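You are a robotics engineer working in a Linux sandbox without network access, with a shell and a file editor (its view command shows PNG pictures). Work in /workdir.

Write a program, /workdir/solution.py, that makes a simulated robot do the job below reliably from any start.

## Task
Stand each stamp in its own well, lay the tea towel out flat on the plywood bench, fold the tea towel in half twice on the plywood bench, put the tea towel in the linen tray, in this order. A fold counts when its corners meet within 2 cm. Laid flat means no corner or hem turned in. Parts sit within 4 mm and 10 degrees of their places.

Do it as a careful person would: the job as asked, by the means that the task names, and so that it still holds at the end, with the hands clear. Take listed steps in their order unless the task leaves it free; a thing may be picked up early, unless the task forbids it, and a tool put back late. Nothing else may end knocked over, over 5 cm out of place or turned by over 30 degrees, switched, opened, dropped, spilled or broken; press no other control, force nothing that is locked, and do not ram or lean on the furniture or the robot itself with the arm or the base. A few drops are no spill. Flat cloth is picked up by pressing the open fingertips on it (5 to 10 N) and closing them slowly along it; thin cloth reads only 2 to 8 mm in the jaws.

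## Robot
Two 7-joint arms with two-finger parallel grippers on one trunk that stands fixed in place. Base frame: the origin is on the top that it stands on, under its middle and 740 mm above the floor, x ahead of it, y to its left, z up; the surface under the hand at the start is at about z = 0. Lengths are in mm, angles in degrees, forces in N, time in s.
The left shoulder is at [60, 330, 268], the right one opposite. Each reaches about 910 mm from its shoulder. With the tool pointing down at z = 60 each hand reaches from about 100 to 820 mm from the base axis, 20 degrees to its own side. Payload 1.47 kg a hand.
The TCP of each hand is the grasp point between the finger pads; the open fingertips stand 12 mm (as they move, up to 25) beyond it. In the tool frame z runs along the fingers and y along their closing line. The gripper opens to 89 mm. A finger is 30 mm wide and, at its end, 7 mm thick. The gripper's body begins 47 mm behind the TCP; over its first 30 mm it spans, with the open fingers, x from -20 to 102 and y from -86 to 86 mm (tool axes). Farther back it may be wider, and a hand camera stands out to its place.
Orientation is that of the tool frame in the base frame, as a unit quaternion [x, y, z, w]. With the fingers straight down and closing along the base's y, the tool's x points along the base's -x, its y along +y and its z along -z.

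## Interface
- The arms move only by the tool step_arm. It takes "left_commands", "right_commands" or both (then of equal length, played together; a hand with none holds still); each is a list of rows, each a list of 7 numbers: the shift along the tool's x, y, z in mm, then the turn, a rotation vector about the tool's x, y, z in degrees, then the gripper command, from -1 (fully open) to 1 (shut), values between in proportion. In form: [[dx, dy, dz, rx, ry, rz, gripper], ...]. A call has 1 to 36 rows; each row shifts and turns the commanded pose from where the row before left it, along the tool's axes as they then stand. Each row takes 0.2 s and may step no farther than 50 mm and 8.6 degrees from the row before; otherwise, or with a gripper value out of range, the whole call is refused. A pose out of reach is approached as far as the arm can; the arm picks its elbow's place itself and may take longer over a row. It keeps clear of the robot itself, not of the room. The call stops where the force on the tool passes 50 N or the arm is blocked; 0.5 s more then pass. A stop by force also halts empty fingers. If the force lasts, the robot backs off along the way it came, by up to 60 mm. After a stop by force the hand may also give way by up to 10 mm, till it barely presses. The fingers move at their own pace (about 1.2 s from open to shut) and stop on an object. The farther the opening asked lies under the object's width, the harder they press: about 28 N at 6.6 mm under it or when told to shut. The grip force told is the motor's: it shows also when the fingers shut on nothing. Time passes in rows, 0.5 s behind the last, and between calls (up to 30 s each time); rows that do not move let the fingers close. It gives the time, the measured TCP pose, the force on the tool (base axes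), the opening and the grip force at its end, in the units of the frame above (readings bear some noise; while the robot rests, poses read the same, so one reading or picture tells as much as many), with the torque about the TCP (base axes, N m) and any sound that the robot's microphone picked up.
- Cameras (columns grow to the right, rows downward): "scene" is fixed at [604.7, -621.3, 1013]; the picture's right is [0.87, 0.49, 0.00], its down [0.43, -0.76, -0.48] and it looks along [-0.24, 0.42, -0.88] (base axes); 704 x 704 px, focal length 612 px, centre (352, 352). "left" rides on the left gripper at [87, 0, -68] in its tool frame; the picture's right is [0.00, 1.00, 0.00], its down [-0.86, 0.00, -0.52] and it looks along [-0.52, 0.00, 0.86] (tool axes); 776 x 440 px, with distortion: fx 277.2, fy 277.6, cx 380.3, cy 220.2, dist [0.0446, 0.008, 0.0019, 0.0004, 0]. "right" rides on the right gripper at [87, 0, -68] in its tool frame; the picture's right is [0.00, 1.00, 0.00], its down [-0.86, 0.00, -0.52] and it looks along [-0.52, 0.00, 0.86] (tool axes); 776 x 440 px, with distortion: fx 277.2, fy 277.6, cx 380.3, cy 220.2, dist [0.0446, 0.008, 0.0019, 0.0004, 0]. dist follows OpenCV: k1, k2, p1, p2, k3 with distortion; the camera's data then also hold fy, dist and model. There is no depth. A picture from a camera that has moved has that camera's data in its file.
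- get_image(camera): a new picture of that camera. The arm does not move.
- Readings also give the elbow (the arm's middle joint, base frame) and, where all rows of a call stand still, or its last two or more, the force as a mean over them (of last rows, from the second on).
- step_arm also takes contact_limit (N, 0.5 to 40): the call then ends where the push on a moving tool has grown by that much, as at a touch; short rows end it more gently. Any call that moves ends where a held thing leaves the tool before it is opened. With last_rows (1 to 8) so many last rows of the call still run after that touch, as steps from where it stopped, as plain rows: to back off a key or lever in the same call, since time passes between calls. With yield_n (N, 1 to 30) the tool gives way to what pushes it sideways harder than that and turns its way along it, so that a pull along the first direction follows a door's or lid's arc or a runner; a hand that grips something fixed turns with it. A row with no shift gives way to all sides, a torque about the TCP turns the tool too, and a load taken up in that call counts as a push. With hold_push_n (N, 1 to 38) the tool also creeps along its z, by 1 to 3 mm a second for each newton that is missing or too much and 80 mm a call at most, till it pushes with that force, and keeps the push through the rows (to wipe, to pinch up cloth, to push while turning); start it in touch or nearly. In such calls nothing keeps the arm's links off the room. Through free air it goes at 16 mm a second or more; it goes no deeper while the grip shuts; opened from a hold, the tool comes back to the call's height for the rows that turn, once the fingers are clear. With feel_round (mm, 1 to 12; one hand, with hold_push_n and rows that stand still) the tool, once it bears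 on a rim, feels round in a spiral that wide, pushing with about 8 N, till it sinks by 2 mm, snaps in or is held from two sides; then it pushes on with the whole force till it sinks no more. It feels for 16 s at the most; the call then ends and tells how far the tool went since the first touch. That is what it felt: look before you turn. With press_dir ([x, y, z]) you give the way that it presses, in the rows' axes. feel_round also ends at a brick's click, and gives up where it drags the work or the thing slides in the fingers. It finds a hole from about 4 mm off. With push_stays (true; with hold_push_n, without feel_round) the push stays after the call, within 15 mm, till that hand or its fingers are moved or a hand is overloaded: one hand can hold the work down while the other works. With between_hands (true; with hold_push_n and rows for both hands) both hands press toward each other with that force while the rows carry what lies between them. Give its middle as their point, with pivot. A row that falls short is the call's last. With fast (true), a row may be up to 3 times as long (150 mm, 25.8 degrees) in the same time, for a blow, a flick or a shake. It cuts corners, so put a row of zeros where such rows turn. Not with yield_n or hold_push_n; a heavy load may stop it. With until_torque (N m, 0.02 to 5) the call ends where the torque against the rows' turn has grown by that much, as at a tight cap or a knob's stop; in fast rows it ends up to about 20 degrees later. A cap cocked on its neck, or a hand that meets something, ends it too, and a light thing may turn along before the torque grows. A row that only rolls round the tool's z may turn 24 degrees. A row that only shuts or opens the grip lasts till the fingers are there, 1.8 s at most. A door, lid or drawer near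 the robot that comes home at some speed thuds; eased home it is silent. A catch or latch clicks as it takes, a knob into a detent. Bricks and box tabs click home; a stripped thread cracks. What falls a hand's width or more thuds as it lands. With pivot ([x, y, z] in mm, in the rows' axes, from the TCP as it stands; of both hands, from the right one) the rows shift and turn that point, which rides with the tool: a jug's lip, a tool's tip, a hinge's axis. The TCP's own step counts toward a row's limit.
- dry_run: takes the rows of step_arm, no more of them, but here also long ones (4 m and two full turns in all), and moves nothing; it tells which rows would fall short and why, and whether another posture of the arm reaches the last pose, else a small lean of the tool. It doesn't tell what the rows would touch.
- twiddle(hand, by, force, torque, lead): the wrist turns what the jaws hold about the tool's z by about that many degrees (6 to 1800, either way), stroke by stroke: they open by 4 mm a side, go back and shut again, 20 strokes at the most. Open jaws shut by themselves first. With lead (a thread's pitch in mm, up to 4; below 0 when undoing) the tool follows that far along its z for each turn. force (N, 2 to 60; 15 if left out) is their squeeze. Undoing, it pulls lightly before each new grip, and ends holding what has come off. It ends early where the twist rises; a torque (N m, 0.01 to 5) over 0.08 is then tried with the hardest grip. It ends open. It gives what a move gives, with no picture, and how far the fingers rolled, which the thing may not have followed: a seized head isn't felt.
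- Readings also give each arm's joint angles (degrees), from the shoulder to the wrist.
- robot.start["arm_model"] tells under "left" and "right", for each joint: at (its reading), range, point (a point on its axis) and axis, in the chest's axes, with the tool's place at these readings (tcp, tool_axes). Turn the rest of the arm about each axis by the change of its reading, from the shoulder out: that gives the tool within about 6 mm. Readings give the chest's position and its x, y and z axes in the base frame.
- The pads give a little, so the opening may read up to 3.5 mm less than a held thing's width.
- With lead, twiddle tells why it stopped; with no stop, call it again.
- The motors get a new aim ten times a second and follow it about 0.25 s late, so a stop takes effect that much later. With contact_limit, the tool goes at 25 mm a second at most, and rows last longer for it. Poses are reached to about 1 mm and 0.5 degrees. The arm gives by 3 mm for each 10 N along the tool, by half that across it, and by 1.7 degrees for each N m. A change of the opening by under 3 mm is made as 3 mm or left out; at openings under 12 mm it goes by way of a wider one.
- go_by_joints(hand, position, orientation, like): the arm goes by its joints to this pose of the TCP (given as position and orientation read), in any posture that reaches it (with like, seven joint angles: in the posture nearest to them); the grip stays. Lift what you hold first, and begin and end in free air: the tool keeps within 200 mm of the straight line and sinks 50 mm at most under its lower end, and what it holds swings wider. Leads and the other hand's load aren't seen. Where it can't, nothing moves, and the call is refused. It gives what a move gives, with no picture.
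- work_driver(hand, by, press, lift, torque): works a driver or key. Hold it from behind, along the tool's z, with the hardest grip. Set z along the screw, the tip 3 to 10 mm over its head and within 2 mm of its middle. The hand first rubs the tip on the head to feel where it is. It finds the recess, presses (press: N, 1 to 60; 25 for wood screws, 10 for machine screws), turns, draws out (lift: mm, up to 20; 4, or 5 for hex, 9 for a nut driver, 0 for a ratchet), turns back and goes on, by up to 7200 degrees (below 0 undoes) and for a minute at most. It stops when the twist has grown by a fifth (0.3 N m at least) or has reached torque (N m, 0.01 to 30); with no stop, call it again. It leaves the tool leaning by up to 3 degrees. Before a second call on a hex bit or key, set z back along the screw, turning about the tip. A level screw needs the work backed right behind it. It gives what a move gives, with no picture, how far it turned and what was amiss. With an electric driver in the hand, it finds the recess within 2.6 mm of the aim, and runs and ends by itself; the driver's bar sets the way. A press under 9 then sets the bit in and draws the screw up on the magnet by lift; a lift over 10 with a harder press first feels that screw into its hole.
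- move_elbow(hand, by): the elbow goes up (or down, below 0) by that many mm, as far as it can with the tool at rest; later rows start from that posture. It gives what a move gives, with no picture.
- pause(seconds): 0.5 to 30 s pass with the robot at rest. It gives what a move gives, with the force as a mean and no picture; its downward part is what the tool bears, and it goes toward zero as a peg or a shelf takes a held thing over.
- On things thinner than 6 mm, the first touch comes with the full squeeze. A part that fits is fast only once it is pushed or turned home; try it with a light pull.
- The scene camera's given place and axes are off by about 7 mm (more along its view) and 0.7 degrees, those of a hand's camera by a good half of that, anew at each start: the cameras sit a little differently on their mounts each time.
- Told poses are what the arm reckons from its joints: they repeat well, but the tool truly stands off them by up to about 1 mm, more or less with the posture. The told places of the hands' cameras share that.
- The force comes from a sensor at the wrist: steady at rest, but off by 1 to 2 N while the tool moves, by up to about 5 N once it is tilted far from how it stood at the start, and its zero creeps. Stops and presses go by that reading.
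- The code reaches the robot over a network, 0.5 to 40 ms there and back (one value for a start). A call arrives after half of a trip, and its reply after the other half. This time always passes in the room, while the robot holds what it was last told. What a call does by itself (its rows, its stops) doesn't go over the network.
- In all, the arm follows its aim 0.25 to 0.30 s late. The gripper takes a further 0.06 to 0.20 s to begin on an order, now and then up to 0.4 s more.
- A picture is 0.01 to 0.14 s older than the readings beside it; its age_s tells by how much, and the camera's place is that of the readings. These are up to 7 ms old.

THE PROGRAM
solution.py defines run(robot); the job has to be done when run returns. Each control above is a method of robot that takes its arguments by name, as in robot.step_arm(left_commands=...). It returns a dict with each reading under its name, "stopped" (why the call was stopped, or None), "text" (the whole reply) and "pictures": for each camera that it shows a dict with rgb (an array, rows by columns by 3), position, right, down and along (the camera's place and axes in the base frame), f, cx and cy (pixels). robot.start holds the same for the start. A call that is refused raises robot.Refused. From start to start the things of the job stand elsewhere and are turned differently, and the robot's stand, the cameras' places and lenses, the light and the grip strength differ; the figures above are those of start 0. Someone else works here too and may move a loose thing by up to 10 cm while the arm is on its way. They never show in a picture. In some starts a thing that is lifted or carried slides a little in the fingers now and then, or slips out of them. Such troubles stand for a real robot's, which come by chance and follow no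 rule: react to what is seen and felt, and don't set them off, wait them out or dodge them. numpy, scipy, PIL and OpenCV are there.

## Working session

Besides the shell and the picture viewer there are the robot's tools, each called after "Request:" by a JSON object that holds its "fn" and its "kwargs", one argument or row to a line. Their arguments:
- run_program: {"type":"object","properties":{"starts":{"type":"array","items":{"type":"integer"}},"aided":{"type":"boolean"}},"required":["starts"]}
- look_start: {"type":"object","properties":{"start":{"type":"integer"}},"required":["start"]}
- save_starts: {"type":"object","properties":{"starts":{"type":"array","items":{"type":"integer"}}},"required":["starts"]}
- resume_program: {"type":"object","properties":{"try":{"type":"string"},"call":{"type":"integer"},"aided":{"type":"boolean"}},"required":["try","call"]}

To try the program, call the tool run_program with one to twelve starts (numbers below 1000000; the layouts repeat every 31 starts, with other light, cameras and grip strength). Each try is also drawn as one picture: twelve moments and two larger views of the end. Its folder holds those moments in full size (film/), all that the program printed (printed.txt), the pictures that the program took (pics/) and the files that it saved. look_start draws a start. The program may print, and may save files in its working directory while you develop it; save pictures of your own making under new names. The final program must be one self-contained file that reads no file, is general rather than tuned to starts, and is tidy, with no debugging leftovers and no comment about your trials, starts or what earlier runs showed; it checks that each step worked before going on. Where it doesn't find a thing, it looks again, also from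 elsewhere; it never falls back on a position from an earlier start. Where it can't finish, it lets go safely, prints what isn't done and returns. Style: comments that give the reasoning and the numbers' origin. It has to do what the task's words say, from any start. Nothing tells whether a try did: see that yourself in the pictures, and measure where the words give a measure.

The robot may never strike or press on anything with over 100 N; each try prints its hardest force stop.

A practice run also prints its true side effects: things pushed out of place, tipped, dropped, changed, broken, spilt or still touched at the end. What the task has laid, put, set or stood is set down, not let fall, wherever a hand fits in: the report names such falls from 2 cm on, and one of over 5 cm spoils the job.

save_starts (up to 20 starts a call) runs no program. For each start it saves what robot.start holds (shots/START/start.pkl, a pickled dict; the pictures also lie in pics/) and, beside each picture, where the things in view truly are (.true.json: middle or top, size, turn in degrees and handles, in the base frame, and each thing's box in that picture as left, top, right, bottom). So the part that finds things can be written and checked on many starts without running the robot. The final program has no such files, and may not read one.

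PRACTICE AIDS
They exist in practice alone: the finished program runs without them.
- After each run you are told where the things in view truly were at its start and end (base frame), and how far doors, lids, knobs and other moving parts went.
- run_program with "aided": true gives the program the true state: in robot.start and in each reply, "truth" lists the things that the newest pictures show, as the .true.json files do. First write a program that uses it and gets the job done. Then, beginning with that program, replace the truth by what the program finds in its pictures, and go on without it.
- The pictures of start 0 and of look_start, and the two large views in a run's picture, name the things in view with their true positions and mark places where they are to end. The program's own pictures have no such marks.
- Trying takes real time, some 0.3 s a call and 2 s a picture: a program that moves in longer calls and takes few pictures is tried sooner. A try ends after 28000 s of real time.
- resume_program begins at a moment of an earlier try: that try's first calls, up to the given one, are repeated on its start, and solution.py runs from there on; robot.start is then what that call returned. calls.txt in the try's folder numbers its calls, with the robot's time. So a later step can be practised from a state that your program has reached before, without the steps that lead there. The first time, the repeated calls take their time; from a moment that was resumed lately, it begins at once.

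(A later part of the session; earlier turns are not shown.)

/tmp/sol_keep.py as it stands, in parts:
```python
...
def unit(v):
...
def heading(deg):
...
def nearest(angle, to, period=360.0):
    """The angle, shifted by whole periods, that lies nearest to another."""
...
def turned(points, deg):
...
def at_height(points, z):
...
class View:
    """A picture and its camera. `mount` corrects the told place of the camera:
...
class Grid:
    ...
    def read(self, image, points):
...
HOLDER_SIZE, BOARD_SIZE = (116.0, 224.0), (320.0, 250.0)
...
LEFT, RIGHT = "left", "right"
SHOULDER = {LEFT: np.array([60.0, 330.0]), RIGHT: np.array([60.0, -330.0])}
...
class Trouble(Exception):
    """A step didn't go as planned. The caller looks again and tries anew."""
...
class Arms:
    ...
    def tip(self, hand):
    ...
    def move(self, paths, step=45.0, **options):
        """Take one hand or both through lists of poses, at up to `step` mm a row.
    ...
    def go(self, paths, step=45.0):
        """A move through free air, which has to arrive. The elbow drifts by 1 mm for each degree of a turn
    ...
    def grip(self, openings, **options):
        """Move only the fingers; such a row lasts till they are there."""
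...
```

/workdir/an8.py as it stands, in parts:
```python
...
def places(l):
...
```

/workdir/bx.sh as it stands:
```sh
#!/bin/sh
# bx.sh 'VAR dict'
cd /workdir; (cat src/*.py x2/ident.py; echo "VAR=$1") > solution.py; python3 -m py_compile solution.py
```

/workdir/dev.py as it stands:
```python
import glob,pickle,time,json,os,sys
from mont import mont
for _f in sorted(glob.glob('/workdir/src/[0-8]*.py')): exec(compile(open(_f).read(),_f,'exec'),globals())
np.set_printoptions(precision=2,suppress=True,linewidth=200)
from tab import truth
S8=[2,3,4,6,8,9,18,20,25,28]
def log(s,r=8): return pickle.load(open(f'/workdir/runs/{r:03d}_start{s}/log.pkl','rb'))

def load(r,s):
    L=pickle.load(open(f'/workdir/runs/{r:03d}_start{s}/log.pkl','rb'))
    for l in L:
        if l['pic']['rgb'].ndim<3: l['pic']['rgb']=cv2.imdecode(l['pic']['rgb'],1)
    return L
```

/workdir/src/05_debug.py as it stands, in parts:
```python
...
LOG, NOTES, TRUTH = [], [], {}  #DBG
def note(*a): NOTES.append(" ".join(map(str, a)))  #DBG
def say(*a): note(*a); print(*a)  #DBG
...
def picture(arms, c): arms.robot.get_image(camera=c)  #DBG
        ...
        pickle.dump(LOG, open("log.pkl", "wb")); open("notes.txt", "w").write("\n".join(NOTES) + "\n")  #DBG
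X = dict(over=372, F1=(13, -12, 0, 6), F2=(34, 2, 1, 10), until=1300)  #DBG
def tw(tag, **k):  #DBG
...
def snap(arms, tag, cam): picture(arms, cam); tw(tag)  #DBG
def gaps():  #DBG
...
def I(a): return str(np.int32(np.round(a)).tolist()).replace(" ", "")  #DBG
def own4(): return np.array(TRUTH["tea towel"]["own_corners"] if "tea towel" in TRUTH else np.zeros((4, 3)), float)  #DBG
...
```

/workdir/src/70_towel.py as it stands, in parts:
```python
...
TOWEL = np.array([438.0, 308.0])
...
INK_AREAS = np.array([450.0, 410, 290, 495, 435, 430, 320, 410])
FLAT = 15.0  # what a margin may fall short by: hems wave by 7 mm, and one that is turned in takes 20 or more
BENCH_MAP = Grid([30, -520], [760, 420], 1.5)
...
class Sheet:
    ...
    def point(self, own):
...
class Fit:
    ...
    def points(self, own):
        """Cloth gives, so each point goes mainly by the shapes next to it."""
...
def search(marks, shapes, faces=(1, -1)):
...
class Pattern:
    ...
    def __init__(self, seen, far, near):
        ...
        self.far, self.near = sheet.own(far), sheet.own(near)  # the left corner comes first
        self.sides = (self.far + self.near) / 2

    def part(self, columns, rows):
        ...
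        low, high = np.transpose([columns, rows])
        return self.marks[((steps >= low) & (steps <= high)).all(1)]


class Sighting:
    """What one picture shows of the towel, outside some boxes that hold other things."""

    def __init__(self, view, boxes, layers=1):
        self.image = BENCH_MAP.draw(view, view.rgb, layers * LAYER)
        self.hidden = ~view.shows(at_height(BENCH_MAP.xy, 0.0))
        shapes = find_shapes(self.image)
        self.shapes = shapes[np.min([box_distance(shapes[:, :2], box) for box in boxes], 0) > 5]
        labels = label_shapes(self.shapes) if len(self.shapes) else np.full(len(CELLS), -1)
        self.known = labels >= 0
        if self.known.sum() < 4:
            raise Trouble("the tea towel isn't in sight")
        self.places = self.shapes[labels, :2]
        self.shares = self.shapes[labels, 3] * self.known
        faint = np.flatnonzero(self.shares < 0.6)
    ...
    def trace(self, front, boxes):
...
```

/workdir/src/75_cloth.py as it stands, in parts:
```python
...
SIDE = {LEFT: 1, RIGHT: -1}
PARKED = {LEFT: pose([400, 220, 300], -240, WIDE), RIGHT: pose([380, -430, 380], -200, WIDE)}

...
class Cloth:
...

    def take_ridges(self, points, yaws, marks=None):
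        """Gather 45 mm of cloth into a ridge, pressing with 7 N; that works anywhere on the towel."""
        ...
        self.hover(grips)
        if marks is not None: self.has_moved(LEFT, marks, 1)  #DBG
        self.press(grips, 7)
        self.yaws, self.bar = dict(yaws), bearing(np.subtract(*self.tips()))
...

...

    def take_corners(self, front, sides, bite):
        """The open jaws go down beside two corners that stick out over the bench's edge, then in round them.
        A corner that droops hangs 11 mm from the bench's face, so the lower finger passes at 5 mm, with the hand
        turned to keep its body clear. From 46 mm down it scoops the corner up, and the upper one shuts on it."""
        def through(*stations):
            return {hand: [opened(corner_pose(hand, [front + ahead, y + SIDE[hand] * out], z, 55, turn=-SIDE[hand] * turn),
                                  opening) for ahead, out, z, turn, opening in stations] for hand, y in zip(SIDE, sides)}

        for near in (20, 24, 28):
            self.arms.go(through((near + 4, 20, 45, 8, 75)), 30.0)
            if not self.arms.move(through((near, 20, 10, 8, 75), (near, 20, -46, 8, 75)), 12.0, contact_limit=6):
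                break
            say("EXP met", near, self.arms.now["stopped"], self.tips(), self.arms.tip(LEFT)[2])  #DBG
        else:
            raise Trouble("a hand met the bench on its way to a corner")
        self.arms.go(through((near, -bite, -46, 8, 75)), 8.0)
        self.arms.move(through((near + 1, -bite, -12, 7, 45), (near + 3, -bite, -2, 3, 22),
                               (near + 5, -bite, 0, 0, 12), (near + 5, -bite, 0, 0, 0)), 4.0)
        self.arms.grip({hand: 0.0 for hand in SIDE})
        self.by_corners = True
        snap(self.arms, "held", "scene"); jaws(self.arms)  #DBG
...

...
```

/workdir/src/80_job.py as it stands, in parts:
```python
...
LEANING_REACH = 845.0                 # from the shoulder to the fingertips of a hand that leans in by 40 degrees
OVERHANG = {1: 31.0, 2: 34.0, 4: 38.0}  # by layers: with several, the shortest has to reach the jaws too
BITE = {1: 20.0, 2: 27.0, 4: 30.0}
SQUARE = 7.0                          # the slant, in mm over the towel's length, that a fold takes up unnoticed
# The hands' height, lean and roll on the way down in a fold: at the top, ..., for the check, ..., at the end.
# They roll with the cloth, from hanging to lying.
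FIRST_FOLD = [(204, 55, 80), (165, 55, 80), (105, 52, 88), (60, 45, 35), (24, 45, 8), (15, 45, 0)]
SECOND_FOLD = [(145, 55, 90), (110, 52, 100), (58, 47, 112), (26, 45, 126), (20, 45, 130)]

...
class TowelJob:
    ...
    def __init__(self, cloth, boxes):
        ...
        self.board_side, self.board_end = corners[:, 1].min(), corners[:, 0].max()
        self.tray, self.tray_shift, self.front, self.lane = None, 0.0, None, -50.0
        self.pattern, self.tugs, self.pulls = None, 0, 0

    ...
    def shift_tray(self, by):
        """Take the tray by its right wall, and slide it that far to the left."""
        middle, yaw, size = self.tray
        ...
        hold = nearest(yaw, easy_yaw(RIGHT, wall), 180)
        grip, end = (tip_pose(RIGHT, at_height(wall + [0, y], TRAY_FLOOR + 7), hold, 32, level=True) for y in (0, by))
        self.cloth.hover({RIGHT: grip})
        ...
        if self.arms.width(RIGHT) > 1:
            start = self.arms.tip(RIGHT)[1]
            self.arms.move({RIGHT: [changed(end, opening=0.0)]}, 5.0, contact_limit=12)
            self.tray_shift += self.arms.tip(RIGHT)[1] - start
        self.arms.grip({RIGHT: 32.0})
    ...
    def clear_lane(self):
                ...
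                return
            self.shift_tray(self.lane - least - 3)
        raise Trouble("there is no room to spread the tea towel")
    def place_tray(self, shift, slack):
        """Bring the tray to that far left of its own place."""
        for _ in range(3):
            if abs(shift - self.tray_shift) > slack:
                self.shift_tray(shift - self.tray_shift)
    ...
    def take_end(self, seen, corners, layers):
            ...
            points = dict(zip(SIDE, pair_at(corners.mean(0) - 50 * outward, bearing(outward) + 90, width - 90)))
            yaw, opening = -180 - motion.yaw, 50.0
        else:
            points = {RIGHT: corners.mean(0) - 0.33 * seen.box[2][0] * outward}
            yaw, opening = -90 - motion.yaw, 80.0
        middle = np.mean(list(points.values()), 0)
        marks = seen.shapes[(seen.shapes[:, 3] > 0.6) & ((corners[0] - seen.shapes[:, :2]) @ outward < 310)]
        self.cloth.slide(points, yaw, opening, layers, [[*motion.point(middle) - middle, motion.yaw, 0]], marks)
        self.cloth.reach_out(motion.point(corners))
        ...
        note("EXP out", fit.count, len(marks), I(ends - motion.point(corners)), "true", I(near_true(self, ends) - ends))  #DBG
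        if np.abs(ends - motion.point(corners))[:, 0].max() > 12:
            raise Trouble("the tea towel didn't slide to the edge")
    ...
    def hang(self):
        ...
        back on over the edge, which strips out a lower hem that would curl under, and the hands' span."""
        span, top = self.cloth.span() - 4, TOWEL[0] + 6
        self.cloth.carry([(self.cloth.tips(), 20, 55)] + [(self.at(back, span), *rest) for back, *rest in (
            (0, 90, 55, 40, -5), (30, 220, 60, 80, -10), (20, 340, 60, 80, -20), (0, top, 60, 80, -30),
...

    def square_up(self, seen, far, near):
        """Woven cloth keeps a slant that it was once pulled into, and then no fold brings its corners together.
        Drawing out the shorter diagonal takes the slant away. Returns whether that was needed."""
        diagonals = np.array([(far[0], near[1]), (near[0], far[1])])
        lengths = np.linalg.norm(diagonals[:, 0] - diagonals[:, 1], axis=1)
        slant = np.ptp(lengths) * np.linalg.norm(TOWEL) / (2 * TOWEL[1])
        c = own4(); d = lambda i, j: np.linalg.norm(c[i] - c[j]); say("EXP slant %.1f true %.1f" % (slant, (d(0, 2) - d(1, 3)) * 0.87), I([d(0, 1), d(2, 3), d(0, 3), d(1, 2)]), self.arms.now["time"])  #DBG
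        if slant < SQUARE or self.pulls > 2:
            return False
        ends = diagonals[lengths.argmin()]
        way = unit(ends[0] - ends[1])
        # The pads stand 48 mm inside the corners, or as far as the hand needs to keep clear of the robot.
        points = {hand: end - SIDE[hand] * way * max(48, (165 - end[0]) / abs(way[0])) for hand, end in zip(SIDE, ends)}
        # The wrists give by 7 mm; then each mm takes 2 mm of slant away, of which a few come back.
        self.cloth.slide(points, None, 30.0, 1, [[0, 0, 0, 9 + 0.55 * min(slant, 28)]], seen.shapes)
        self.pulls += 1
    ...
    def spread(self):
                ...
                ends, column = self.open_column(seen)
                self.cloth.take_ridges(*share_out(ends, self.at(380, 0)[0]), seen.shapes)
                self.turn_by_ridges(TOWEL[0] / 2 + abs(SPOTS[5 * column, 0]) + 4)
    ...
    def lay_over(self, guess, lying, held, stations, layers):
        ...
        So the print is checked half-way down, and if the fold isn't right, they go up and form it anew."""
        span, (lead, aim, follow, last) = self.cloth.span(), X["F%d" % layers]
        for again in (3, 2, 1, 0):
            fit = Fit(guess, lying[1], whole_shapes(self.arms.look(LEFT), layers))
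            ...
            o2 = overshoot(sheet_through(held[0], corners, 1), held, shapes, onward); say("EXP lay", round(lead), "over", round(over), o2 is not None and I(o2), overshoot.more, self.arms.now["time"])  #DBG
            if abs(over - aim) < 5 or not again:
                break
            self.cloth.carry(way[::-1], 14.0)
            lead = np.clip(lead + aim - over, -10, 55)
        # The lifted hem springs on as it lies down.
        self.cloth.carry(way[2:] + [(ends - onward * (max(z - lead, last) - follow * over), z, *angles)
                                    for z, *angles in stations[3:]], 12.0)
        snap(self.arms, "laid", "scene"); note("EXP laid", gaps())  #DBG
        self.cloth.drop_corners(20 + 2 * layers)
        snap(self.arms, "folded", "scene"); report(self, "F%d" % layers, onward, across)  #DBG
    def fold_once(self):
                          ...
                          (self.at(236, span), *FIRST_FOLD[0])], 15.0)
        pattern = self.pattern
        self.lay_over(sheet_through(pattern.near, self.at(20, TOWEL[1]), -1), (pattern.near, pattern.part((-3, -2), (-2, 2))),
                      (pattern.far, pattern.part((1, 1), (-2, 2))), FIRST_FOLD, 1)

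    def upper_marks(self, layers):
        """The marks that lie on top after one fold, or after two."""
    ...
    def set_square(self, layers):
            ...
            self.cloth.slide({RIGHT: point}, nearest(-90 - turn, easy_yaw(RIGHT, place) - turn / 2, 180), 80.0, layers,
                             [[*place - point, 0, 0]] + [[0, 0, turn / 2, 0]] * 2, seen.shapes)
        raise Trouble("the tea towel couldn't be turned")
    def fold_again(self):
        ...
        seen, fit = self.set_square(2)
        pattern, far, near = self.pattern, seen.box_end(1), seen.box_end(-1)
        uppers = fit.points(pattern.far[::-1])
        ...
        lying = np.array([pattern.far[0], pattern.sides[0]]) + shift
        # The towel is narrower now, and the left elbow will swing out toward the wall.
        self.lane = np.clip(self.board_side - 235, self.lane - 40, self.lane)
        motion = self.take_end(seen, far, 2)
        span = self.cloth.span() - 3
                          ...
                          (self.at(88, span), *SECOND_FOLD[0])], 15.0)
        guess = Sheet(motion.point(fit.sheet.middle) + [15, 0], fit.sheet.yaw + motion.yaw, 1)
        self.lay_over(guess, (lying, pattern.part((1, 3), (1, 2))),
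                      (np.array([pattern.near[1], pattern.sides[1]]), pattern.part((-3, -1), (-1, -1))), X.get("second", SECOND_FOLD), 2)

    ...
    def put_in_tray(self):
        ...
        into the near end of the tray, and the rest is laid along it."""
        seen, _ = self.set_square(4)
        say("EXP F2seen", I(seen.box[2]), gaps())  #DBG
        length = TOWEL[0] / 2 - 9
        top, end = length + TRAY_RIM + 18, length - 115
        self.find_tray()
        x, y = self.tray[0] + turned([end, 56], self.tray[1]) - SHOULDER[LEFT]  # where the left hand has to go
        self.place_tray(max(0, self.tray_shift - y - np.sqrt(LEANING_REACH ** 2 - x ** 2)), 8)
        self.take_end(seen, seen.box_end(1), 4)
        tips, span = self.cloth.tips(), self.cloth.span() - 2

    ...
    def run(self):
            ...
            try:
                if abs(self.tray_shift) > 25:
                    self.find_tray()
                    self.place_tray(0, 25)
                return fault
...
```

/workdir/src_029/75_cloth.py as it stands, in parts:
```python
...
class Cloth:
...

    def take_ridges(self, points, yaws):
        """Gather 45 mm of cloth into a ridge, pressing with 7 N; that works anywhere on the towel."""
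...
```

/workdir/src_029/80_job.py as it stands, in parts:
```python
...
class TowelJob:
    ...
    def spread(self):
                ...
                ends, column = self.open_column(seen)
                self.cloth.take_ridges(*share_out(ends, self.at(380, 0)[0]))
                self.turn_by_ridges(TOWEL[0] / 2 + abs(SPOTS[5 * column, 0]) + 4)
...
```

```bash
cd /workdir; python3 - <<'E'
from dev import *
L=load(31,18); l=L[96]; print(l['now']['text']); print(l['now']['left_joint angles'],l['now']['right_joint angles'])
s=pickle.load(open('shots/0/start.pkl','rb'))
for h in('left','right'): print([j['range'] for j in s['arm_model'][h]['joints']] if 'joints' in s['arm_model'][h] else s['arm_model'][h])
E
python3 k5.py 31:18:trouble:1:s 31:10:laid:-1:s 31:11:laid:-1:s; grep -B12 -A3 "TRUTH overtray" runs/031_start10/notes.txt | cut -c1-250 | tail -12; ./bx.sh '{}'; python3 f5.py 18,12,6 -v 2>&1 | grep -E "^(start|tray|held|   )" | tail -42 | cut -c1-250
```

```text
time: 914.3
left_position: [202.0, -308.2, 266.2]
left_orientation: [0.84, -0.293, 0.083, 0.449]
left_force: [2.2, -4.5, 2.5]
left_torque: [0.05, -0.07, 0.06]
left_gripper_width: 3.2
left_gripper_force: 25.9
left_joint angles: [40.1, 15.8, 41.4, 113.3, 67.8, 9.1, -26.6]
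left_elbow: [128.0, 228.0, 539.1]
left hand out of reach, approached as far as the arm can: row 1 (row 1: the arm would meet the other arm; short by 10.0 mm and 1.0 degrees)
right_position: [221.8, -463.5, 266.9]
right_orientation: [0.777, 0.435, 0.0, -0.455]
right_force: [-2.5, 6.3, -0.8]
right_torque: [-0.08, 0.02, 0.02]
right_gripper_width: 10.8
right_gripper_force: 23.0
right_joint angles: [-40.8, -6.6, -9.5, 124.7, 8.7, 115.2, -108.4]
right_elbow: [68.0, -348.0, 565.2]
left joints allow a turn about the tool's z of: [0.0, 0.0]
right joints allow a turn about the tool's z of: [0.0, -70.0]
chest position: [-0.1, 0.0, 268.0]
chest axes: [[1.0, 0.0, 0.0], [0.0, 1.0, 0.0], [0.0, 0.0, 1.0]]
[40.1, 15.8, 41.4, 113.3, 67.8, 9.1, -26.6] [-40.8, -6.6, -9.5, 124.7, 8.7, 115.2, -108.4]
{'at': [-28.58, -17.34, 8.94, 129.48, 2.9, 67.68, 158.8], 'range': [[-175.0, 175.0], [-116.0, 118.0], [-175.0, 175.0], [-3.0, 181.0], [-175.0, 175.0], [-95.0, 178.0], [-175.0, 175.0]], 'point': [[60.0, 330.0, 0.0], [60.0, 330.0, 0.0], [-16.7, 288.2, 279.7], [30.7, 304.7, 295.2], [355.0, 426.0, 236.7], [355.0, 426.0, 236.7], [426.0, 453.3, 139.8]], 'axis': [[0.0, 0.0, -1.0], [-0.4784, 0.8781, 0.0], [0.2617, 0.1426, -0.9545], [-0.3424, 0.9384, 0.0463], [-0.8629, -0.3335, 0.3797], [-0.3607, 0.9327, -0.0005], [-0.0004, 0.0004, 1.0]], 'slides': [False, False, False, False, False, False, False], 'tcp': [426.0, 453.3, -10.0], 'tool_axes': [[-1.0, 0.001, -0.0004], [0.001, 1.0, -0.0004], [0.0004, -0.0004, -1.0]]}
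{'at': [37.37, -10.68, 1.91, 117.72, 0.38, 72.98, -140.82], 'range': [[-175.0, 175.0], [-116.0, 118.0], [-175.0, 175.0], [-3.0, 181.0], [-175.0, 175.0], [-95.0, 178.0], [-175.0, 175.0]], 'point': [[60.0, -330.0, 0.0], [60.0, -330.0, 0.0], [16.8, -363.0, 288.0], [56.7, -330.3, 297.7], [328.0, -108.9, 271.4], [328.0, -108.9, 271.4], [386.9, -60.9, 174.3]], 'axis': [[0.0, 0.0, 1.0], [-0.607, 0.7947, 0.0], [-0.1473, -0.1125, 0.9827], [-0.6327, 0.7744, -0.0062], [0.7416, 0.6035, -0.2931], [-0.6312, 0.7756, 0.0001], [-0.0004, -0.0002, -1.0]], 'slides': [False, False, False, False, False, False, False], 'tcp': [386.9, -61.0, 24.6], 'tool_axes': [[-1.0, 0.0007, 0.0004], [0.0007, 1.0, -0.0002], [-0.0004, -0.0002, -1.0]]}
  TRUTH held (0.25, 31.0, [[653, -90, 20], [630, -93, 18], [643, -91, 17], [630, -87, 19]])
EXP jaws l 4.4 [[22,3,-28],[-1,3,-24],[12,1,-25],[-1,1,-30]]
EXP jaws r 4.8 []
EXP hold [4.4, 4.8]
     t 1081.6 #564 l[294.6, -347.3, 267.6, -205.3, 34.3, 41.7] w4.4 F[3.5, -9.8, -1.0] E[128, 179, 515] r[329.3, -468.7, 267.7, -122.8, 34.4, -41.9] w4.0 F[-0.1, 10.3, 1.2] E[120, -381, 554] 
     t 1083.7 #565 l[243.5, -410.7, 268.0, -200.7, 31.6, 43.1] w4.4 F[4.5, -11.0, -0.5] E[114, 139, 490] r[286.6, -530.0, 268.3, -119.4, 31.6, -43.2] w4.0 F[-1.0, 11.3, 1.6] E[131, -399, 549] 
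EXP hold [4.4, 4.0]
     pic 123 left
  TRUTH overtray (0.08, 281.0, [[261, -416, 281], [244, -412, 268], [255, -413, 274], [245, -407, 270]])
EXP overtray [-1. -4.] 0.55
     t 1090.8 #567 l[426.2, -347.0, 50.8, -160.1, 9.1, 40.1] w4.4 F[3.7, -8.6, -0.6] E[157, 77, 393] r[468.2, -461.0, 50.2, -159.9, 9.1, -40.1] w4.4 F[-1.7, 9.0, 1.4] E[230, -415, 497] 
EXP hold [4.4, 4.4]
tray ('r', [380, -430, 355], [-200, 0, 0, 89], [-41, -28, 17, 117, 8, 90, -6], [0, -255, 549])
tray ('l', [360, -317, 190], [-153, 0, 6, 26], [74, 50, -20, 48, 16, 76, 86], [146, 87, 417])
tray ('l', [400, 220, 275], [-240, 0, 0, 89], [17, -23, 0, 128, 0, 75, -42], [-6, 351, 557])
tray ('r', [301, -464, 286], [-90, 16, 0, 89], [-1, -37, -28, 131, -2, 88, -114], [-80, -350, 529])
tray ('r', [368, -449, 316], [-137, 0, 0, 89], [-37, -29, 12, 125, 6, 83, -70], [-11, -260, 548])
tray ('r', [380, -430, 355], [-200, 0, 0, 89], [-51, -29, 23, 116, 11, 90, -9], [10, -235, 545])
    None lane -105 shift 0 rows 2178.0 elbow x min -99 y max 483 wall 610.0
start 6
start ('r', [335, -407, 366], [-90, 16, 0, 89], [15, -37, -29, 118, -1, 96, -97], [-67, -393, 529])
start ('r', [324, -472, 41], [-186, 0, 0, 32], [-42, -14, 15, 162, 7, 31, -27], [52, -303, 564])
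start ('r', [324, -472, 11], [-186, 0, 0, 32], [-43, -7, 16, 163, 5, 23, -26], [79, -328, 565])
start ('r', [324, -472, 11], [-186, 0, 0, 0], [-43, -7, 16, 163, 5, 23, -26], [79, -328, 565])
start ('r', [324, -498, 11], [-186, 0, 0, 0], [-46, -4, 14, 160, 2, 23, -28], [87, -339, 564])
start ('r', [324, -498, 11], [-186, 0, 0, 32], [-46, -4, 14, 160, 2, 23, -28], [87, -339, 564])
start ('r', [324, -498, 43], [-186, 0, 0, 32], [-45, -11, 13, 160, 5, 31, -30], [61, -313, 565])
start ('r', [380, -430, 355], [-200, 0, 0, 89], [-44, -28, 19, 117, 9, 90, -7], [2, -249, 548])
start ('r', [335, -407, 366], [-90, 16, 0, 89], [0, -32, -19, 118, 4, 97, -106], [-56, -346, 541])
start ('r', [368, -416, 361], [-137, 0, 0, 89], [-11, -29, -3, 118, -1, 91, -56], [-35, -313, 549])
start ('r', [380, -430, 355], [-200, 0, 0, 89], [-24, -26, 5, 117, 2, 89, 0], [-15, -289, 553])
start ('l', [390, -26, 366], [-270, 16, 0, 89], [37, -7, 3, 102, 12, 74, -51], [67, 320, 565])
held ('l', [543, 67, 381], [-290, 57, -29, 0], [-23, -8, 28, 117, 72, 66, -118], [69, 306, 564]) ('r', [543, -197, 381], [-69, 57, 29, 0], [-38, -7, 24, 115, 66, 82, -124], [81, -318, 564])
held ('l', [583, 67, 444], [-305, 52, -47, 0], [-23, -5, 29, 108, 72, 63, -122], [84, 312, 564]) ('r', [583, -197, 444], [-54, 52, 47, 0], [-38, -4, 25, 106, 69, 80, -128], [92, -326, 563])
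held ('l', [262, 67, 146], [-266, 51, 18, 0], [-15, -24, 31, 159, 70, 75, -124], [-11, 281, 552]) ('r', [262, -197, 146], [-93, 51, -18, 0], [-37, -23, 23, 158, 48, 87, -136], [16, -269, 556])
held ('l', [185, 67, 79], [-295, 55, 0, 0], [-10, -18, 36, 169, 77, 69, -152], [11, 289, 558]) ('r', [185, -197, 79], [-64, 55, 0, 0], [-35, -18, 23, 170, 46, 79, -163], [32, -284, 560])
held ('l', [543, 67, 381], [-290, 57, -29, 0], [-1, -7, 9, 118, 69, 63, -117], [71, 321, 565]) ('r', [543, -197, 381], [-69, 57, 29, 0], [-34, -7, 21, 115, 66, 82, -124], [80, -321, 564])
held ('l', [583, 67, 444], [-305, 52, -47, 0], [-1, -5, 9, 108, 70, 61, -121], [85, 322, 564]) ('r', [583, -197, 444], [-54, 52, 47, 0], [-34, -4, 21, 106, 68, 79, -128], [92, -328, 563])
held ('l', [215, 67, 170], [-233, 37, 42, 0], [3, -38, 14, 167, 67, 75, -88], [-81, 325, 529]) ('r', [215, -197, 170], [-126, 37, -42, 0], [-37, -37, 18, 164, 45, 98, -108], [-41, -232, 530])
held ('l', [319, 66, 204], [-252, 53, 13, 0], [1, -33, 13, 161, 74, 64, -109], [-59, 321, 540]) ('r', [319, -197, 204], [-107, 53, -13, 0], [-20, -31, 2, 158, 53, 82, -120], [-42, -289, 544])
held ('l', [467, -24, 145], [-270, 55, 0, 0], [8, 9, 17, 130, 79, 46, -127], [156, 300, 548]) ('r', [467, -186, 145], [-90, 55, 0, 0], [-22, 4, 14, 134, 59, 67, -135], [134, -345, 555])
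held ('l', [223, -302, 253], [-224, 25, 48, 0], [31, 15, 39, 110, 60, 30, -36], [143, 240, 539]) ('r', [213, -394, 253], [-147, 25, -48, 0], [-57, -19, 0, 137, 19, 112, -101], [33, -288, 561])
tray ('l', [423, -323, 32], [-186, 2, 40, 0], [51, 49, 8, 85, 53, 20, 1], [213, 123, 417]) ('r', [413, -415, 32], [-186, 2, -40, 0], [-43, 13, 9, 136, 41, 56, -61], [152, -406, 540])
tray ('l', [435, -325, 15], [-186, 2, 40, 0], [50, 53, 8, 81, 53, 20, 0], [221, 118, 402]) ('r', [425, -416, 15], [-186, 2, -40, 0], [-43, 17, 9, 134, 42, 54, -61], [167, -418, 530])
tray ('l', [433, -334, 21], [-186, 2, 40, 26], [52, 53, 7, 80, 52, 21, 2], [217, 114, 400]) ('r', [426, -407, 21], [-186, 2, -40, 26], [-42, 16, 10, 135, 42, 54, -60], [163, -412, 534])
tray ('l', [435, -306, 55], [-186, 2, 40, 26], [49, 45, 8, 88, 53, 22, 1], [212, 137, 436]) ('r', [421, -435, 55], [-186, 2, -40, 26], [-44, 12, 8, 133, 38, 61, -58], [147, -405, 542])
tray ('l', [435, -306, 125], [-186, 2, 40, 26], [52, 38, 3, 89, 48, 28, 8], [193, 152, 466]) ('r', [421, -435, 125], [-186, 2, -40, 26], [-45, 3, 7, 131, 36, 70, -53], [114, -375, 557])
tray ('l', [435, -306, 191], [-185, 7, 9, 26], [68, 50, -19, 48, 16, 70, 47], [170, 95, 414])
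tray ('l', [400, 220, 275], [-240, 0, 0, 89], [17, -23, 0, 128, 0, 75, -42], [-6, 351, 557])
tray ('r', [380, -430, 355], [-200, 0, 0, 89], [-41, -28, 17, 117, 8, 90, -6], [0, -255, 549])
tray ('r', [335, -407, 286], [-90, 16, 0, 89], [0, -35, -21, 133, 2, 85, -107], [-70, -350, 534])
tray ('r', [368, -416, 316], [-137, 0, 0, 89], [-10, -30, -3, 126, -1, 83, -56], [-43, -314, 546])
tray ('r', [380, -430, 355], [-200, 0, 0, 89], [-24, -26, 5, 117, 2, 89, 0], [-15, -290, 553])
    None lane -105 shift 0 rows 2315.5 elbow x min -99 y max 483 wall 610.0
```

```bash
cd /workdir; for s in 8 29; do ls runs/031_start$s; cut -c1-160 runs/031_start$s/printed.txt | tail -32; done; for s in 6 12 18 3 7 10 22 27 4 11; do echo "== $s"; grep -E "TROUBLE 0|flat\?" runs/031_start$s/printed.txt | awk '{print} /flat\? [0-9]\.|flat\? 1[0-4]\./{exit}' | cut -c1-110; done
```

```text
calls.txt
film
film.png
log.pkl
notes.txt
pics
printed.txt
solution.py
TROUBLE triangle stopped in row 6 (left hand): the held thing left the tool; the commanded pose is now the measured one [ 415.8  284.9  139.6 -189.9    0.1   -0
TROUBLE square stopped in row 7 (left hand): the held thing left the tool; the commanded pose is now the measured one [ 397.8  235.5  139.8 -191.8    0.3   -0. 
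seated 8 409.1
TROUBLE 0 the linen tray wasn't found 423.0
TROUBLE 0 the linen tray wasn't found 429.9
TROUBLE 0 the linen tray wasn't found 437.3
TROUBLE 0 the linen tray wasn't found 444.4
TROUBLE 0 the linen tray wasn't found 451.5
TROUBLE 0 the linen tray wasn't found 458.5
TROUBLE 0 the linen tray wasn't found 465.8
Not done: the linen tray wasn't found
calls.txt
film
film.png
log.pkl
notes.txt
pics
printed.txt
solution.py
seated 8 346.9
TROUBLE 0 the linen tray wasn't found 362.3
TROUBLE 0 the linen tray wasn't found 370.1
TROUBLE 0 the linen tray wasn't found 378.5
TROUBLE 0 the linen tray wasn't found 385.3
TROUBLE 0 the linen tray wasn't found 392.1
TROUBLE 0 the linen tray wasn't found 399.1
TROUBLE 0 the linen tray wasn't found 405.9
Not done: the linen tray wasn't found
== 6
flat? inf 9 False 0.41 [-144,-194,-446,-404] 403.1
flat? inf 30 False 0.77 [-288,-54,-40,-360] 454.4
flat? 62.8 35 True 0.99 [25,-414,-416,-6] 527.6
flat? 29.9 35 False 0.99 [-18,-458,-456,-48] 554.1
flat? inf 19 False 0.75 [-258,-48,-58,-278] 600.3
flat? 29.9 35 True 0.99 [21,-418,-414,6] 675.1
flat? 7.2 35 False 1.0 [-18,-456,-444,-30] 707.4
== 12
flat? inf 9 False 0.41 [-112,-142,-402,-390] 330.9
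flat? inf 30 False 0.76 [-296,-52,-44,-284] 376.0
flat? 62.8 35 True 1.0 [22,-414,-424,14] 449.8
flat? 5.5 35 False 1.0 [-20,-458,-464,-28] 479.2
== 18
flat? inf 8 False 0.4 [-102,-138,-402,-368] 338.6
flat? inf 27 False 0.75 [-310,-54,-48,-268] 385.2
flat? 64.8 35 True 1.0 [24,-414,-416,20] 461.0
flat? 4.4 35 False 1.0 [-18,-456,-460,-24] 490.0
== 3
flat? inf 8 False 0.4 [-91,-139,-396,-351] 357.8
flat? inf 30 False 0.76 [-286,-49,-47,-344] 408.3
flat? 32.2 35 True 1.0 [21,-417,-415,9] 483.2
flat? 7.0 35 False 1.0 [-21,-458,-455,-28] 515.7
== 7
flat? inf 6 False 0.41 [-130,-173,-434,-401] 315.5
flat? inf 6 False 0.34 [-145,-175,-439,-422] 344.5
flat? inf 11 False 0.43 [-173,-175,-442,-436] 369.3
flat? inf 28 False 0.77 [-296,-48,-49,-308] 417.7
flat? 33.4 35 True 1.0 [24,-410,-427,10] 492.9
flat? 7.7 35 False 1.0 [-13,-452,-468,-32] 521.2
== 10
TROUBLE 0 the linen tray wasn't found 304.8
TROUBLE 0 the linen tray wasn't found 312.2
flat? inf 6 False 0.43 [-69,-120,-371,-332] 328.2
flat? inf 16 False 0.61 [-68,-115,-384,-332] 353.5
flat? inf 30 False 0.78 [-286,-36,-51,-364] 400.6
flat? inf 30 True 0.92 [20,-367,-353,16] 474.9
flat? inf 30 False 0.93 [-23,-412,-396,-24] 503.8
flat? 69.8 35 True 1.0 [-426,14,24,-412] 576.4
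flat? 5.4 35 False 1.0 [-469,-31,-27,-465] 609.1
== 22
flat? inf 10 False 0.42 [-128,-171,-429,-396] 408.9
flat? inf 19 False 0.76 [-288,-51,-48,-263] 463.5
flat? inf 30 True 0.92 [23,-338,-373,16] 538.0
flat? inf 30 False 0.93 [-22,-382,-405,-24] 568.2
flat? 74.5 35 True 0.99 [-420,18,32,-407] 642.2
flat? 4.5 35 False 1.0 [-480,-41,-25,-466] 668.5
== 27
flat? inf 6 False 0.4 [-103,-153,-402,-355] 338.4
flat? inf 14 False 0.58 [-94,-91,-337,-354] 360.6
flat? inf 21 False 0.78 [-283,-48,-49,-267] 415.3
flat? 30.7 35 True 1.0 [23,-416,-419,15] 491.5
flat? 5.8 35 False 1.0 [-18,-456,-458,-21] 519.3
== 4
flat? inf 6 False 0.41 [-66,-98,-360,-348] 436.3
flat? inf None False 0.37 [-88,-222,-398,-370] 467.2
flat? inf 7 False 0.49 [-88,-252,-496,-384] 490.8
flat? inf 4 False 0.38 [-106,-248,-510,-324] 522.2
flat? inf None False 0.36 [-152,-214,-470,-336] 546.3
flat? inf 8 False 0.43 [-154,-254,-468,-338] 575.4
flat? inf None False 0.38 [-176,-172,-344,-292] 596.9
flat? inf 11 False 0.47 [-226,-146,-368,-314] 625.8
flat? inf 9 False 0.48 [-274,-142,-368,-324] 651.7
flat? inf 30 False 0.89 [-44,-374,-402,-26] 698.6
flat? 74.5 35 True 0.97 [-416,21,32,-404] 771.9
flat? 8.4 35 False 1.0 [-476,-38,-28,-464] 799.6
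== 11
flat? inf 6 False 0.41 [-126,-160,-424,-394] 374.1
flat? inf 14 False 0.6 [-126,-156,-418,-400] 397.9
flat? inf 30 False 0.78 [-312,-54,-32,-288] 445.1
flat? 63.6 35 True 1.0 [23,-414,-418,16] 518.3
flat? 7.9 35 False 1.0 [-18,-456,-458,-24] 550.4
```

```bash
cd /workdir; cp -r src src_031; python3 - <<'E'
import re
def sub(path, a, b, n=1):
    s=open(path).read(); assert s.count(a)>=1, (path,a); open(path,'w').write(s.replace(a,b) if n==0 else s.replace(a,b,n))
def cut(path, a, b, new):
    s=open(path).read(); i=s.index(a); j=s.index(b,i); open(path,'w').write(s[:i]+new+s[j:])
C='src/75_cloth.py'; J='src/80_job.py'; T='src/70_towel.py'
cut(C,'    def take_corners(','        self.arms.grip({hand: 0.0 for hand in SIDE})\n        self.by_corners = True','''    def take_corners(self, front, sides, bite):
        """The open jaws go down beside two corners that stick out over the bench's edge, then in round them.
        The lower finger, from 46 mm down, scoops up a corner that droops; the upper one shuts on it."""
        def through(x, *stations):
            return {hand: [opened(corner_pose(hand, [x, y + SIDE[hand] * out], z, 55), opening)
                           for out, z, opening in stations] for hand, y in zip(SIDE, sides)}

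        for x in front + JAWS_OUT + np.array([0, 5]):
            self.arms.go(through(x, (20, 45, 75)), 30.0)
            if not self.arms.move(through(x, (20, -46, 75)), 12.0, contact_limit=6):
                break
            say("EXP met", x, self.arms.now["stopped"], self.tips(), self.arms.tip(LEFT)[2])  #DBG
        else:
            raise Trouble("a hand met the bench on its way to a corner")
        self.arms.go(through(x, (-bite, -46, 75)), 8.0)
        self.arms.move(through(x, (-bite, -12, 45), (-bite, -2, 22), (-bite, 0, 12), (-bite, 0, 0)), 4.0)
''')
sub(C,'''PARKED = {''','''JAWS_OUT = 24.0  # from the bench's edge to the middle of the jaws that take a corner: half a finger and 9 mm
PARKED = {''')
sub(C,'''    def take_ridges(self, points, yaws, marks=None):''','''    def take_ridges(self, points, yaws):''')
sub(C,'''        if marks is not None: self.has_moved(LEFT, marks, 1)  #DBG\n''','')
sub(J,'self.at(380, 0)[0]), seen.shapes)','self.at(380, 0)[0]))')
sub(J,'''OVERHANG = {1: 31.0, 2: 34.0, 4: 38.0}  # by layers: with several, the shortest has to reach the jaws too
BITE = {1: 20.0, 2: 27.0, 4: 30.0}
SQUARE = 7.0                          # the slant, in mm over the towel's length, that a fold takes up unnoticed
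''','''# How far corners stick out to be taken, by layers. Past 30 mm the lower of several curls down, out of the jaws' way.
OVERHANG = {1: 30.0, 2: 23.0, 4: 25.0}
BITE = {1: 20.0, 2: 23.0, 4: 28.0}    # how far the fingers reach in from the side; layers may differ by 10 mm
TWIST = 1.13                          # cloth twists round the fingertips, so they turn that much more than it is to
SQUARE = 6.0                          # the slant, in mm over the towel's length, that a fold takes up unnoticed
''')
sub(J,'(26, 45, 126), (20, 45, 130)]','(24, 45, 148), (17, 45, 155)]')
sub(J,'''self.tray, self.tray_shift, self.front, self.lane = None, 0.0, None, -50.0
        self.pattern, self.tugs, self.pulls = None, 0, 0''','''self.tray, self.tray_shift, self.front, self.lane = None, np.zeros(2), None, -50.0
        self.pattern, self.tugs, self.pulls, self.short_diagonal = None, 0, 0, None''')
sub(J,'and slide it that far to the left."""','and slide it by that much."""')
sub(J,'at_height(wall + [0, y], TRAY_FLOOR + 7), hold, 32, level=True) for y in (0, by))','at_height(place, TRAY_FLOOR + 7), hold, 32, level=True) for place in (wall, wall + by))')
sub(J,'start = self.arms.tip(RIGHT)[1]','start = self.arms.tip(RIGHT)[:2]')
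sub(J,'self.arms.tip(RIGHT)[1] - start','self.arms.tip(RIGHT)[:2] - start')
sub(J,'self.shift_tray(self.lane - least - 3)','self.shift_tray([0, self.lane - least - 3])')
sub(J,'''to that far left of its own place."""
        for _ in range(3):
            if abs(shift - self.tray_shift) > slack:''','''to that far from its own place."""
        for _ in range(3):
            if np.linalg.norm(shift - self.tray_shift) > slack:''')
sub(J,'''[[*motion.point(middle) - middle, motion.yaw, 0]], marks)''','''[[*motion.point(middle) - middle, turn, 0]], marks)''')
sub(J,'''yaw, opening = -180 - motion.yaw, 50.0''','''turn, yaw, opening = motion.yaw, -180 - motion.yaw, 50.0''')
sub(J,'''yaw, opening = -90 - motion.yaw, 80.0''','''turn, yaw, opening = TWIST * motion.yaw, -90 - motion.yaw, 80.0''')
sub(J,'''[:, 0].max() > 12:''','''[:, 0].max() > (12 if layers == 1 else 7):''')
cut(J,'    def square_up(','        way = unit(ends[0] - ends[1])','''    def square_up(self, seen, far, near):
        """Woven cloth keeps a slant that it was once pulled into, and then no fold brings its corners together.
        Drawing out the shorter diagonal takes the slant away. Returns whether that was needed."""
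        diagonals = np.array([(far[0], near[1]), (near[0], far[1])])
        lengths = np.linalg.norm(diagonals[:, 0] - diagonals[:, 1], axis=1)
        short = self.short_diagonal = lengths.argmin() if self.short_diagonal is None else self.short_diagonal
        # Some 8 mm of the old slant come back while the towel hangs, so it is drawn that much past square.
        slant = (lengths[1 - short] - lengths[short]) * np.linalg.norm(TOWEL) / (2 * TOWEL[1]) + X["past"]
        c = own4(); d = lambda i, j: np.linalg.norm(c[i] - c[j]); say("EXP slant %.1f true %.1f" % (slant - X["past"], (d(0, 2) - d(1, 3)) * 0.87), I([d(0, 1), d(2, 3), d(0, 3), d(1, 2)]), self.arms.now["time"])  #DBG
        if abs(slant) < SQUARE or self.pulls > 2:
            return False
        ends = diagonals[short if slant > 0 else 1 - short]
''')
sub(J,'9 + 0.55 * min(slant, 28)','9 + 0.55 * min(abs(slant), 34)')
sub(J,'''        span, top = self.cloth.span() - 4, TOWEL[0] + 6
''','''        span, top, self.short_diagonal = self.cloth.span() - 4, TOWEL[0] + 6, None
''')
# lay_over
sub(J,'''span, (lead, aim, follow, last) = self.cloth.span(), X["F%d" % layers]
        for again in (3, 2, 1, 0):''','''span, (lead, aim, last, tries) = self.cloth.span(), X["F%d" % layers]
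        for again in range(tries)[::-1]:''')
sub(J,'if abs(over - aim) < 5 or not again:','if abs(over - aim) < 6 or not again:')
sub(J,'lead = np.clip(lead + aim - over, -10, 55)','lead += np.clip(aim - over, -15, 15)')
sub(J,'''(max(z - lead, last) - follow * over), z, *angles)
                                    for z, *angles in stations[3:]], 12.0)''','''max(z - lead, last), z, *angles) for z, *angles in stations[3:]], 12.0)''')
sub(J,'''snap(self.arms, "laid", "scene"); note("EXP laid", gaps())  #DBG
        self.cloth.drop_corners(20 + 2 * layers)''','''snap(self.arms, "laid", "scene"); note("EXP laid", gaps()); picture(self.arms, LEFT); tw("laid", mount=self.arms.mount[LEFT])  #DBG
        self.cloth.drop_corners(20 + 2 * layers)''')
sub(J,'[[0, 0, turn / 2, 0]] * 2','[[0, 0, TWIST * turn / 2, 0]] * 2')
cut(J,'        pattern, far, near = self.pattern, seen.box_end(1)','        # The towel is narrower now','''        pattern = self.pattern
        pattern.measure_fold(seen, fit)
        lying, held = pattern.folded_end(0), pattern.folded_end(1)
        say("EXP F1seen", I(seen.box[2]), "fold", I(pattern.fold), "true-est", I(pair_error(fit.points([lying[0], held[0]]))))  #DBG
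''')
sub(J,'motion = self.take_end(seen, far, 2)','motion = self.take_end(seen, fit.points(held), 2)')
sub(J,'''fit.sheet.middle) + [15, 0], fit''','''fit.sheet.middle), fit''')
sub(J,'''(np.array([pattern.near[1], pattern.sides[1]]), pattern.part((-3, -1), (-1, -1)))''','''(pattern.folded_end(1, lower=True), pattern.part((-3, -1), (-1, -1)))''')
sub(J,'''        seen, _ = self.set_square(4)
        say("EXP F2seen", I(seen.box[2]), gaps())  #DBG
''','''        seen, fit = self.set_square(4)
        corner = self.pattern.folded_end(1, lower=True)[0]
        corners = fit.points([corner, corner * [1, 0]])
        say("EXP F2seen", I(seen.box[2]), gaps(), "true-est", I(own4()[:, :2] - corners[0]), fit.count)  #DBG
''')
cut(J,'''        x, y = self.tray[0] + turned([end, 56]''','''        tips, span = self.cloth.tips(), self.cloth.span() - 2''','''        # The left hand has to reach the tray's far end, and to keep clear of the right arm at its near end.
        near, far = (self.tray[0] - self.tray_shift + turned([ahead, 56], self.tray[1]) for ahead in (-118, end))
        ahead = max(NEAREST_CROSSING - near[0], 0)
        x, y = far + [ahead, 0] - SHOULDER[LEFT]
        self.place_tray([ahead, max(-y - np.sqrt(LEANING_REACH ** 2 - x ** 2), 0)], 8)
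        self.take_end(seen, corners, 4)
''')
sub(J,'''# How far corners stick out''','''NEAREST_CROSSING = 222.0              # the least x of the left fingertips in front of the right shoulder
# How far corners stick out''')
sub(J,'if abs(self.tray_shift) > 25:','if np.linalg.norm(self.tray_shift) > 25:')
sub(J,'self.place_tray(0, 25)','self.place_tray([0, 0], 25)')
sub(T,'''        self.sides = (self.far + self.near) / 2
''','''        self.sides, self.fold = (self.far + self.near) / 2, np.zeros(2)
''')
sub(T,'''        return self.marks[((steps >= low) & (steps <= high)).all(1)]
''','''        return self.marks[((steps >= low) & (steps <= high)).all(1)]

    def measure_fold(self, seen, fit):
        """Where the first fold runs, at the left and at the right. The outline is read between the rows of
        shapes, which would notch it."""
        inward = -heading(fit.sheet.yaw)
        self.fold = np.clip([40 - np.mean([seen.reach(point, inward, 8.0) for point in fit.points([[40, side * 85], [40, side * 141]])])
                             for side in (1, -1)], -12, 12)

    def folded_end(self, side, lower=False):
        """The left (0) or right (1) end of the once folded towel, on its upper or its lower layer: the point
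        midway between its two corners, which may differ, and the end of the fold."""
        half = (self.far - self.near)[side, 0] / 2 - FOLD_LOOP
        fold = self.fold[side] - 2 * FOLD_LOOP * lower
        return np.array([[fold - half if lower else fold + half, (self.near if lower else self.far)[side, 1]],
                         [fold, self.sides[side, 1]]])
''')
sub(T,'''FLAT = 15.0''','''FOLD_LOOP = 3.0                         # what the bend of a fold takes from each layer's length
FLAT = 15.0''')
D='src/05_debug.py'
sub(D,'X = dict(over=372, F1=(13, -12, 0, 6), F2=(34, 2, 1, 10), until=1300)','X = dict(over=372, past=8, F1=(11, -14, 8, 3), F2=(32, -12, 4, 1), until=1000)')
open(D,'a').write('''def pair_error(points):  #DBG
    c = own4()[:, :2]; return [c[np.argsort(np.linalg.norm(c - p, axis=1))[:2]].mean(0) - p for p in points]  #DBG
''')
E
cat > e9.py <<'E'
from dev import *
for r,s in [(31,s) for s in (6,12,18,3,7,10,22,27,4,11)]+[(29,s) for s in (1,2,20,27,3,7)]:
    L=load(r,s); b=[t for l in L for n,t in l['truth'].items() if n=='stamp board']; bc=np.array((b[0].get('centre') or b[0]['top'])[:2]);F=bc[0]+199
    k=[i for i,l in enumerate(L) if l.get('tag')=='F1'][0]; l=[l for l in L[:k] if l.get('tag')=='S'][-1]
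    tr=[t for q in L[:k] for n,t in q['truth'].items() if n=='linen tray'][-1]
    boxes=[(bc,0.0,BOARD_SIZE)];tray=(np.array((tr.get('top') or tr['centre'])[:2]),nearest(tr['yaw']+90,0,180),TRAY_SIZE)
    S=lambda l,n:Sighting(View(l['pic'],l['mount']),boxes,n).trace(F,boxes+[tray])
    seen=S(l,1);column=max((0,6),key=lambda c:seen.places[5*c,0]);P=Pattern(seen,seen.hem(column),seen.hem(6-column))
    o=[i for i,l in enumerate(L) if l.get('tag')=='out' and i>k][0]; l=[l for l in L[:o] if l.get('tag')=='F1'][-1]
    seen=S(l,2);fit=search(P.part((1,3),(-2,2)),seen.shapes,(1,));P.measure_fold(seen,fit);TRUTH.update(l['truth'])
    out='%d/%d fold %s err near,far %s'%(r,s,I(P.fold),I(pair_error(fit.points([P.folded_end(0)[0],P.folded_end(1)[0]]))))
    idx=[i for i,l in enumerate(L) if l.get('tag')=='F2' and l['cam']=='left']
    outs=[i for i,l in enumerate(L) if l.get('tag')=='out' and idx and i>idx[0]]
    if outs:
        l=L[max(j for j in idx if j<outs[0])];seen=S(l,4);fit=search(P.part((-3,-1),(-2,-1)),seen.shapes,(1,));TRUTH.update(l['truth'])
        if fit: c=P.folded_end(1,True)[0];out+=' packet '+I(own4()[:,:2]-fit.points([c])[0])+' mean '+I(own4()[:,:2].mean(0)-fit.points([c])[0])
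    print(out)
E
python3 e9.py
```

```text
31/6 fold [7,-4] err near,far [[8,-4],[0,-1]]
31/12 fold [5,-1] err near,far [[5,-2],[0,-2]]
31/18 fold [5,-3] err near,far [[1,-3],[-3,-3]] packet [[2,6],[-10,-6],[6,-30],[3,-36]] mean [0,-17]
31/3 fold [11,0] err near,far [[13,-8],[-1,2]]
31/7 fold [3,-6] err near,far [[5,-4],[1,-2]]
31/10 fold [1,4] err near,far [[0,-1],[-7,2]] packet [[-4,-14],[-22,-7],[-12,-5],[-23,-3]] mean [-15,-8]
31/22 fold [4,-1] err near,far [[2,1],[-1,-2]]
31/27 fold [-1,5] err near,far [[1,2],[1,0]]
31/4 fold [-1,3] err near,far [[0,0],[-2,2]] packet [[-9,-22],[-26,-14],[-11,-12],[-20,-8]] mean [-17,-14]
31/11 fold [5,-4] err near,far [[5,-1],[2,-9]] packet [[1,-16],[-18,-18],[-14,-31],[-18,-29]] mean [-13,-24]
29/1 fold [1,1] err near,far [[-1,-10],[-1,-2]] packet [[11,3],[-13,4],[2,1],[-6,7]] mean [-2,4]
29/2 fold [0,-2] err near,far [[-3,-2],[-2,2]] packet [[6,14],[-19,15],[-4,5],[-9,7]] mean [-6,11]
29/20 fold [0,0] err near,far [[-1,-9],[-4,-8]] packet [[4,4],[-17,4],[-3,5],[-13,5]] mean [-8,4]
29/27 fold [-3,0] err near,far [[-1,0],[-2,0]] packet [[11,4],[-20,10],[-2,3],[-12,8]] mean [-6,6]
29/3 fold [-2,-2] err near,far [[2,-1],[0,-1]]
29/7 fold [3,-4] err near,far [[5,-5],[6,-5]] packet [[7,1],[-34,-12],[-5,-2],[-16,1]] mean [-12,-3]
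```

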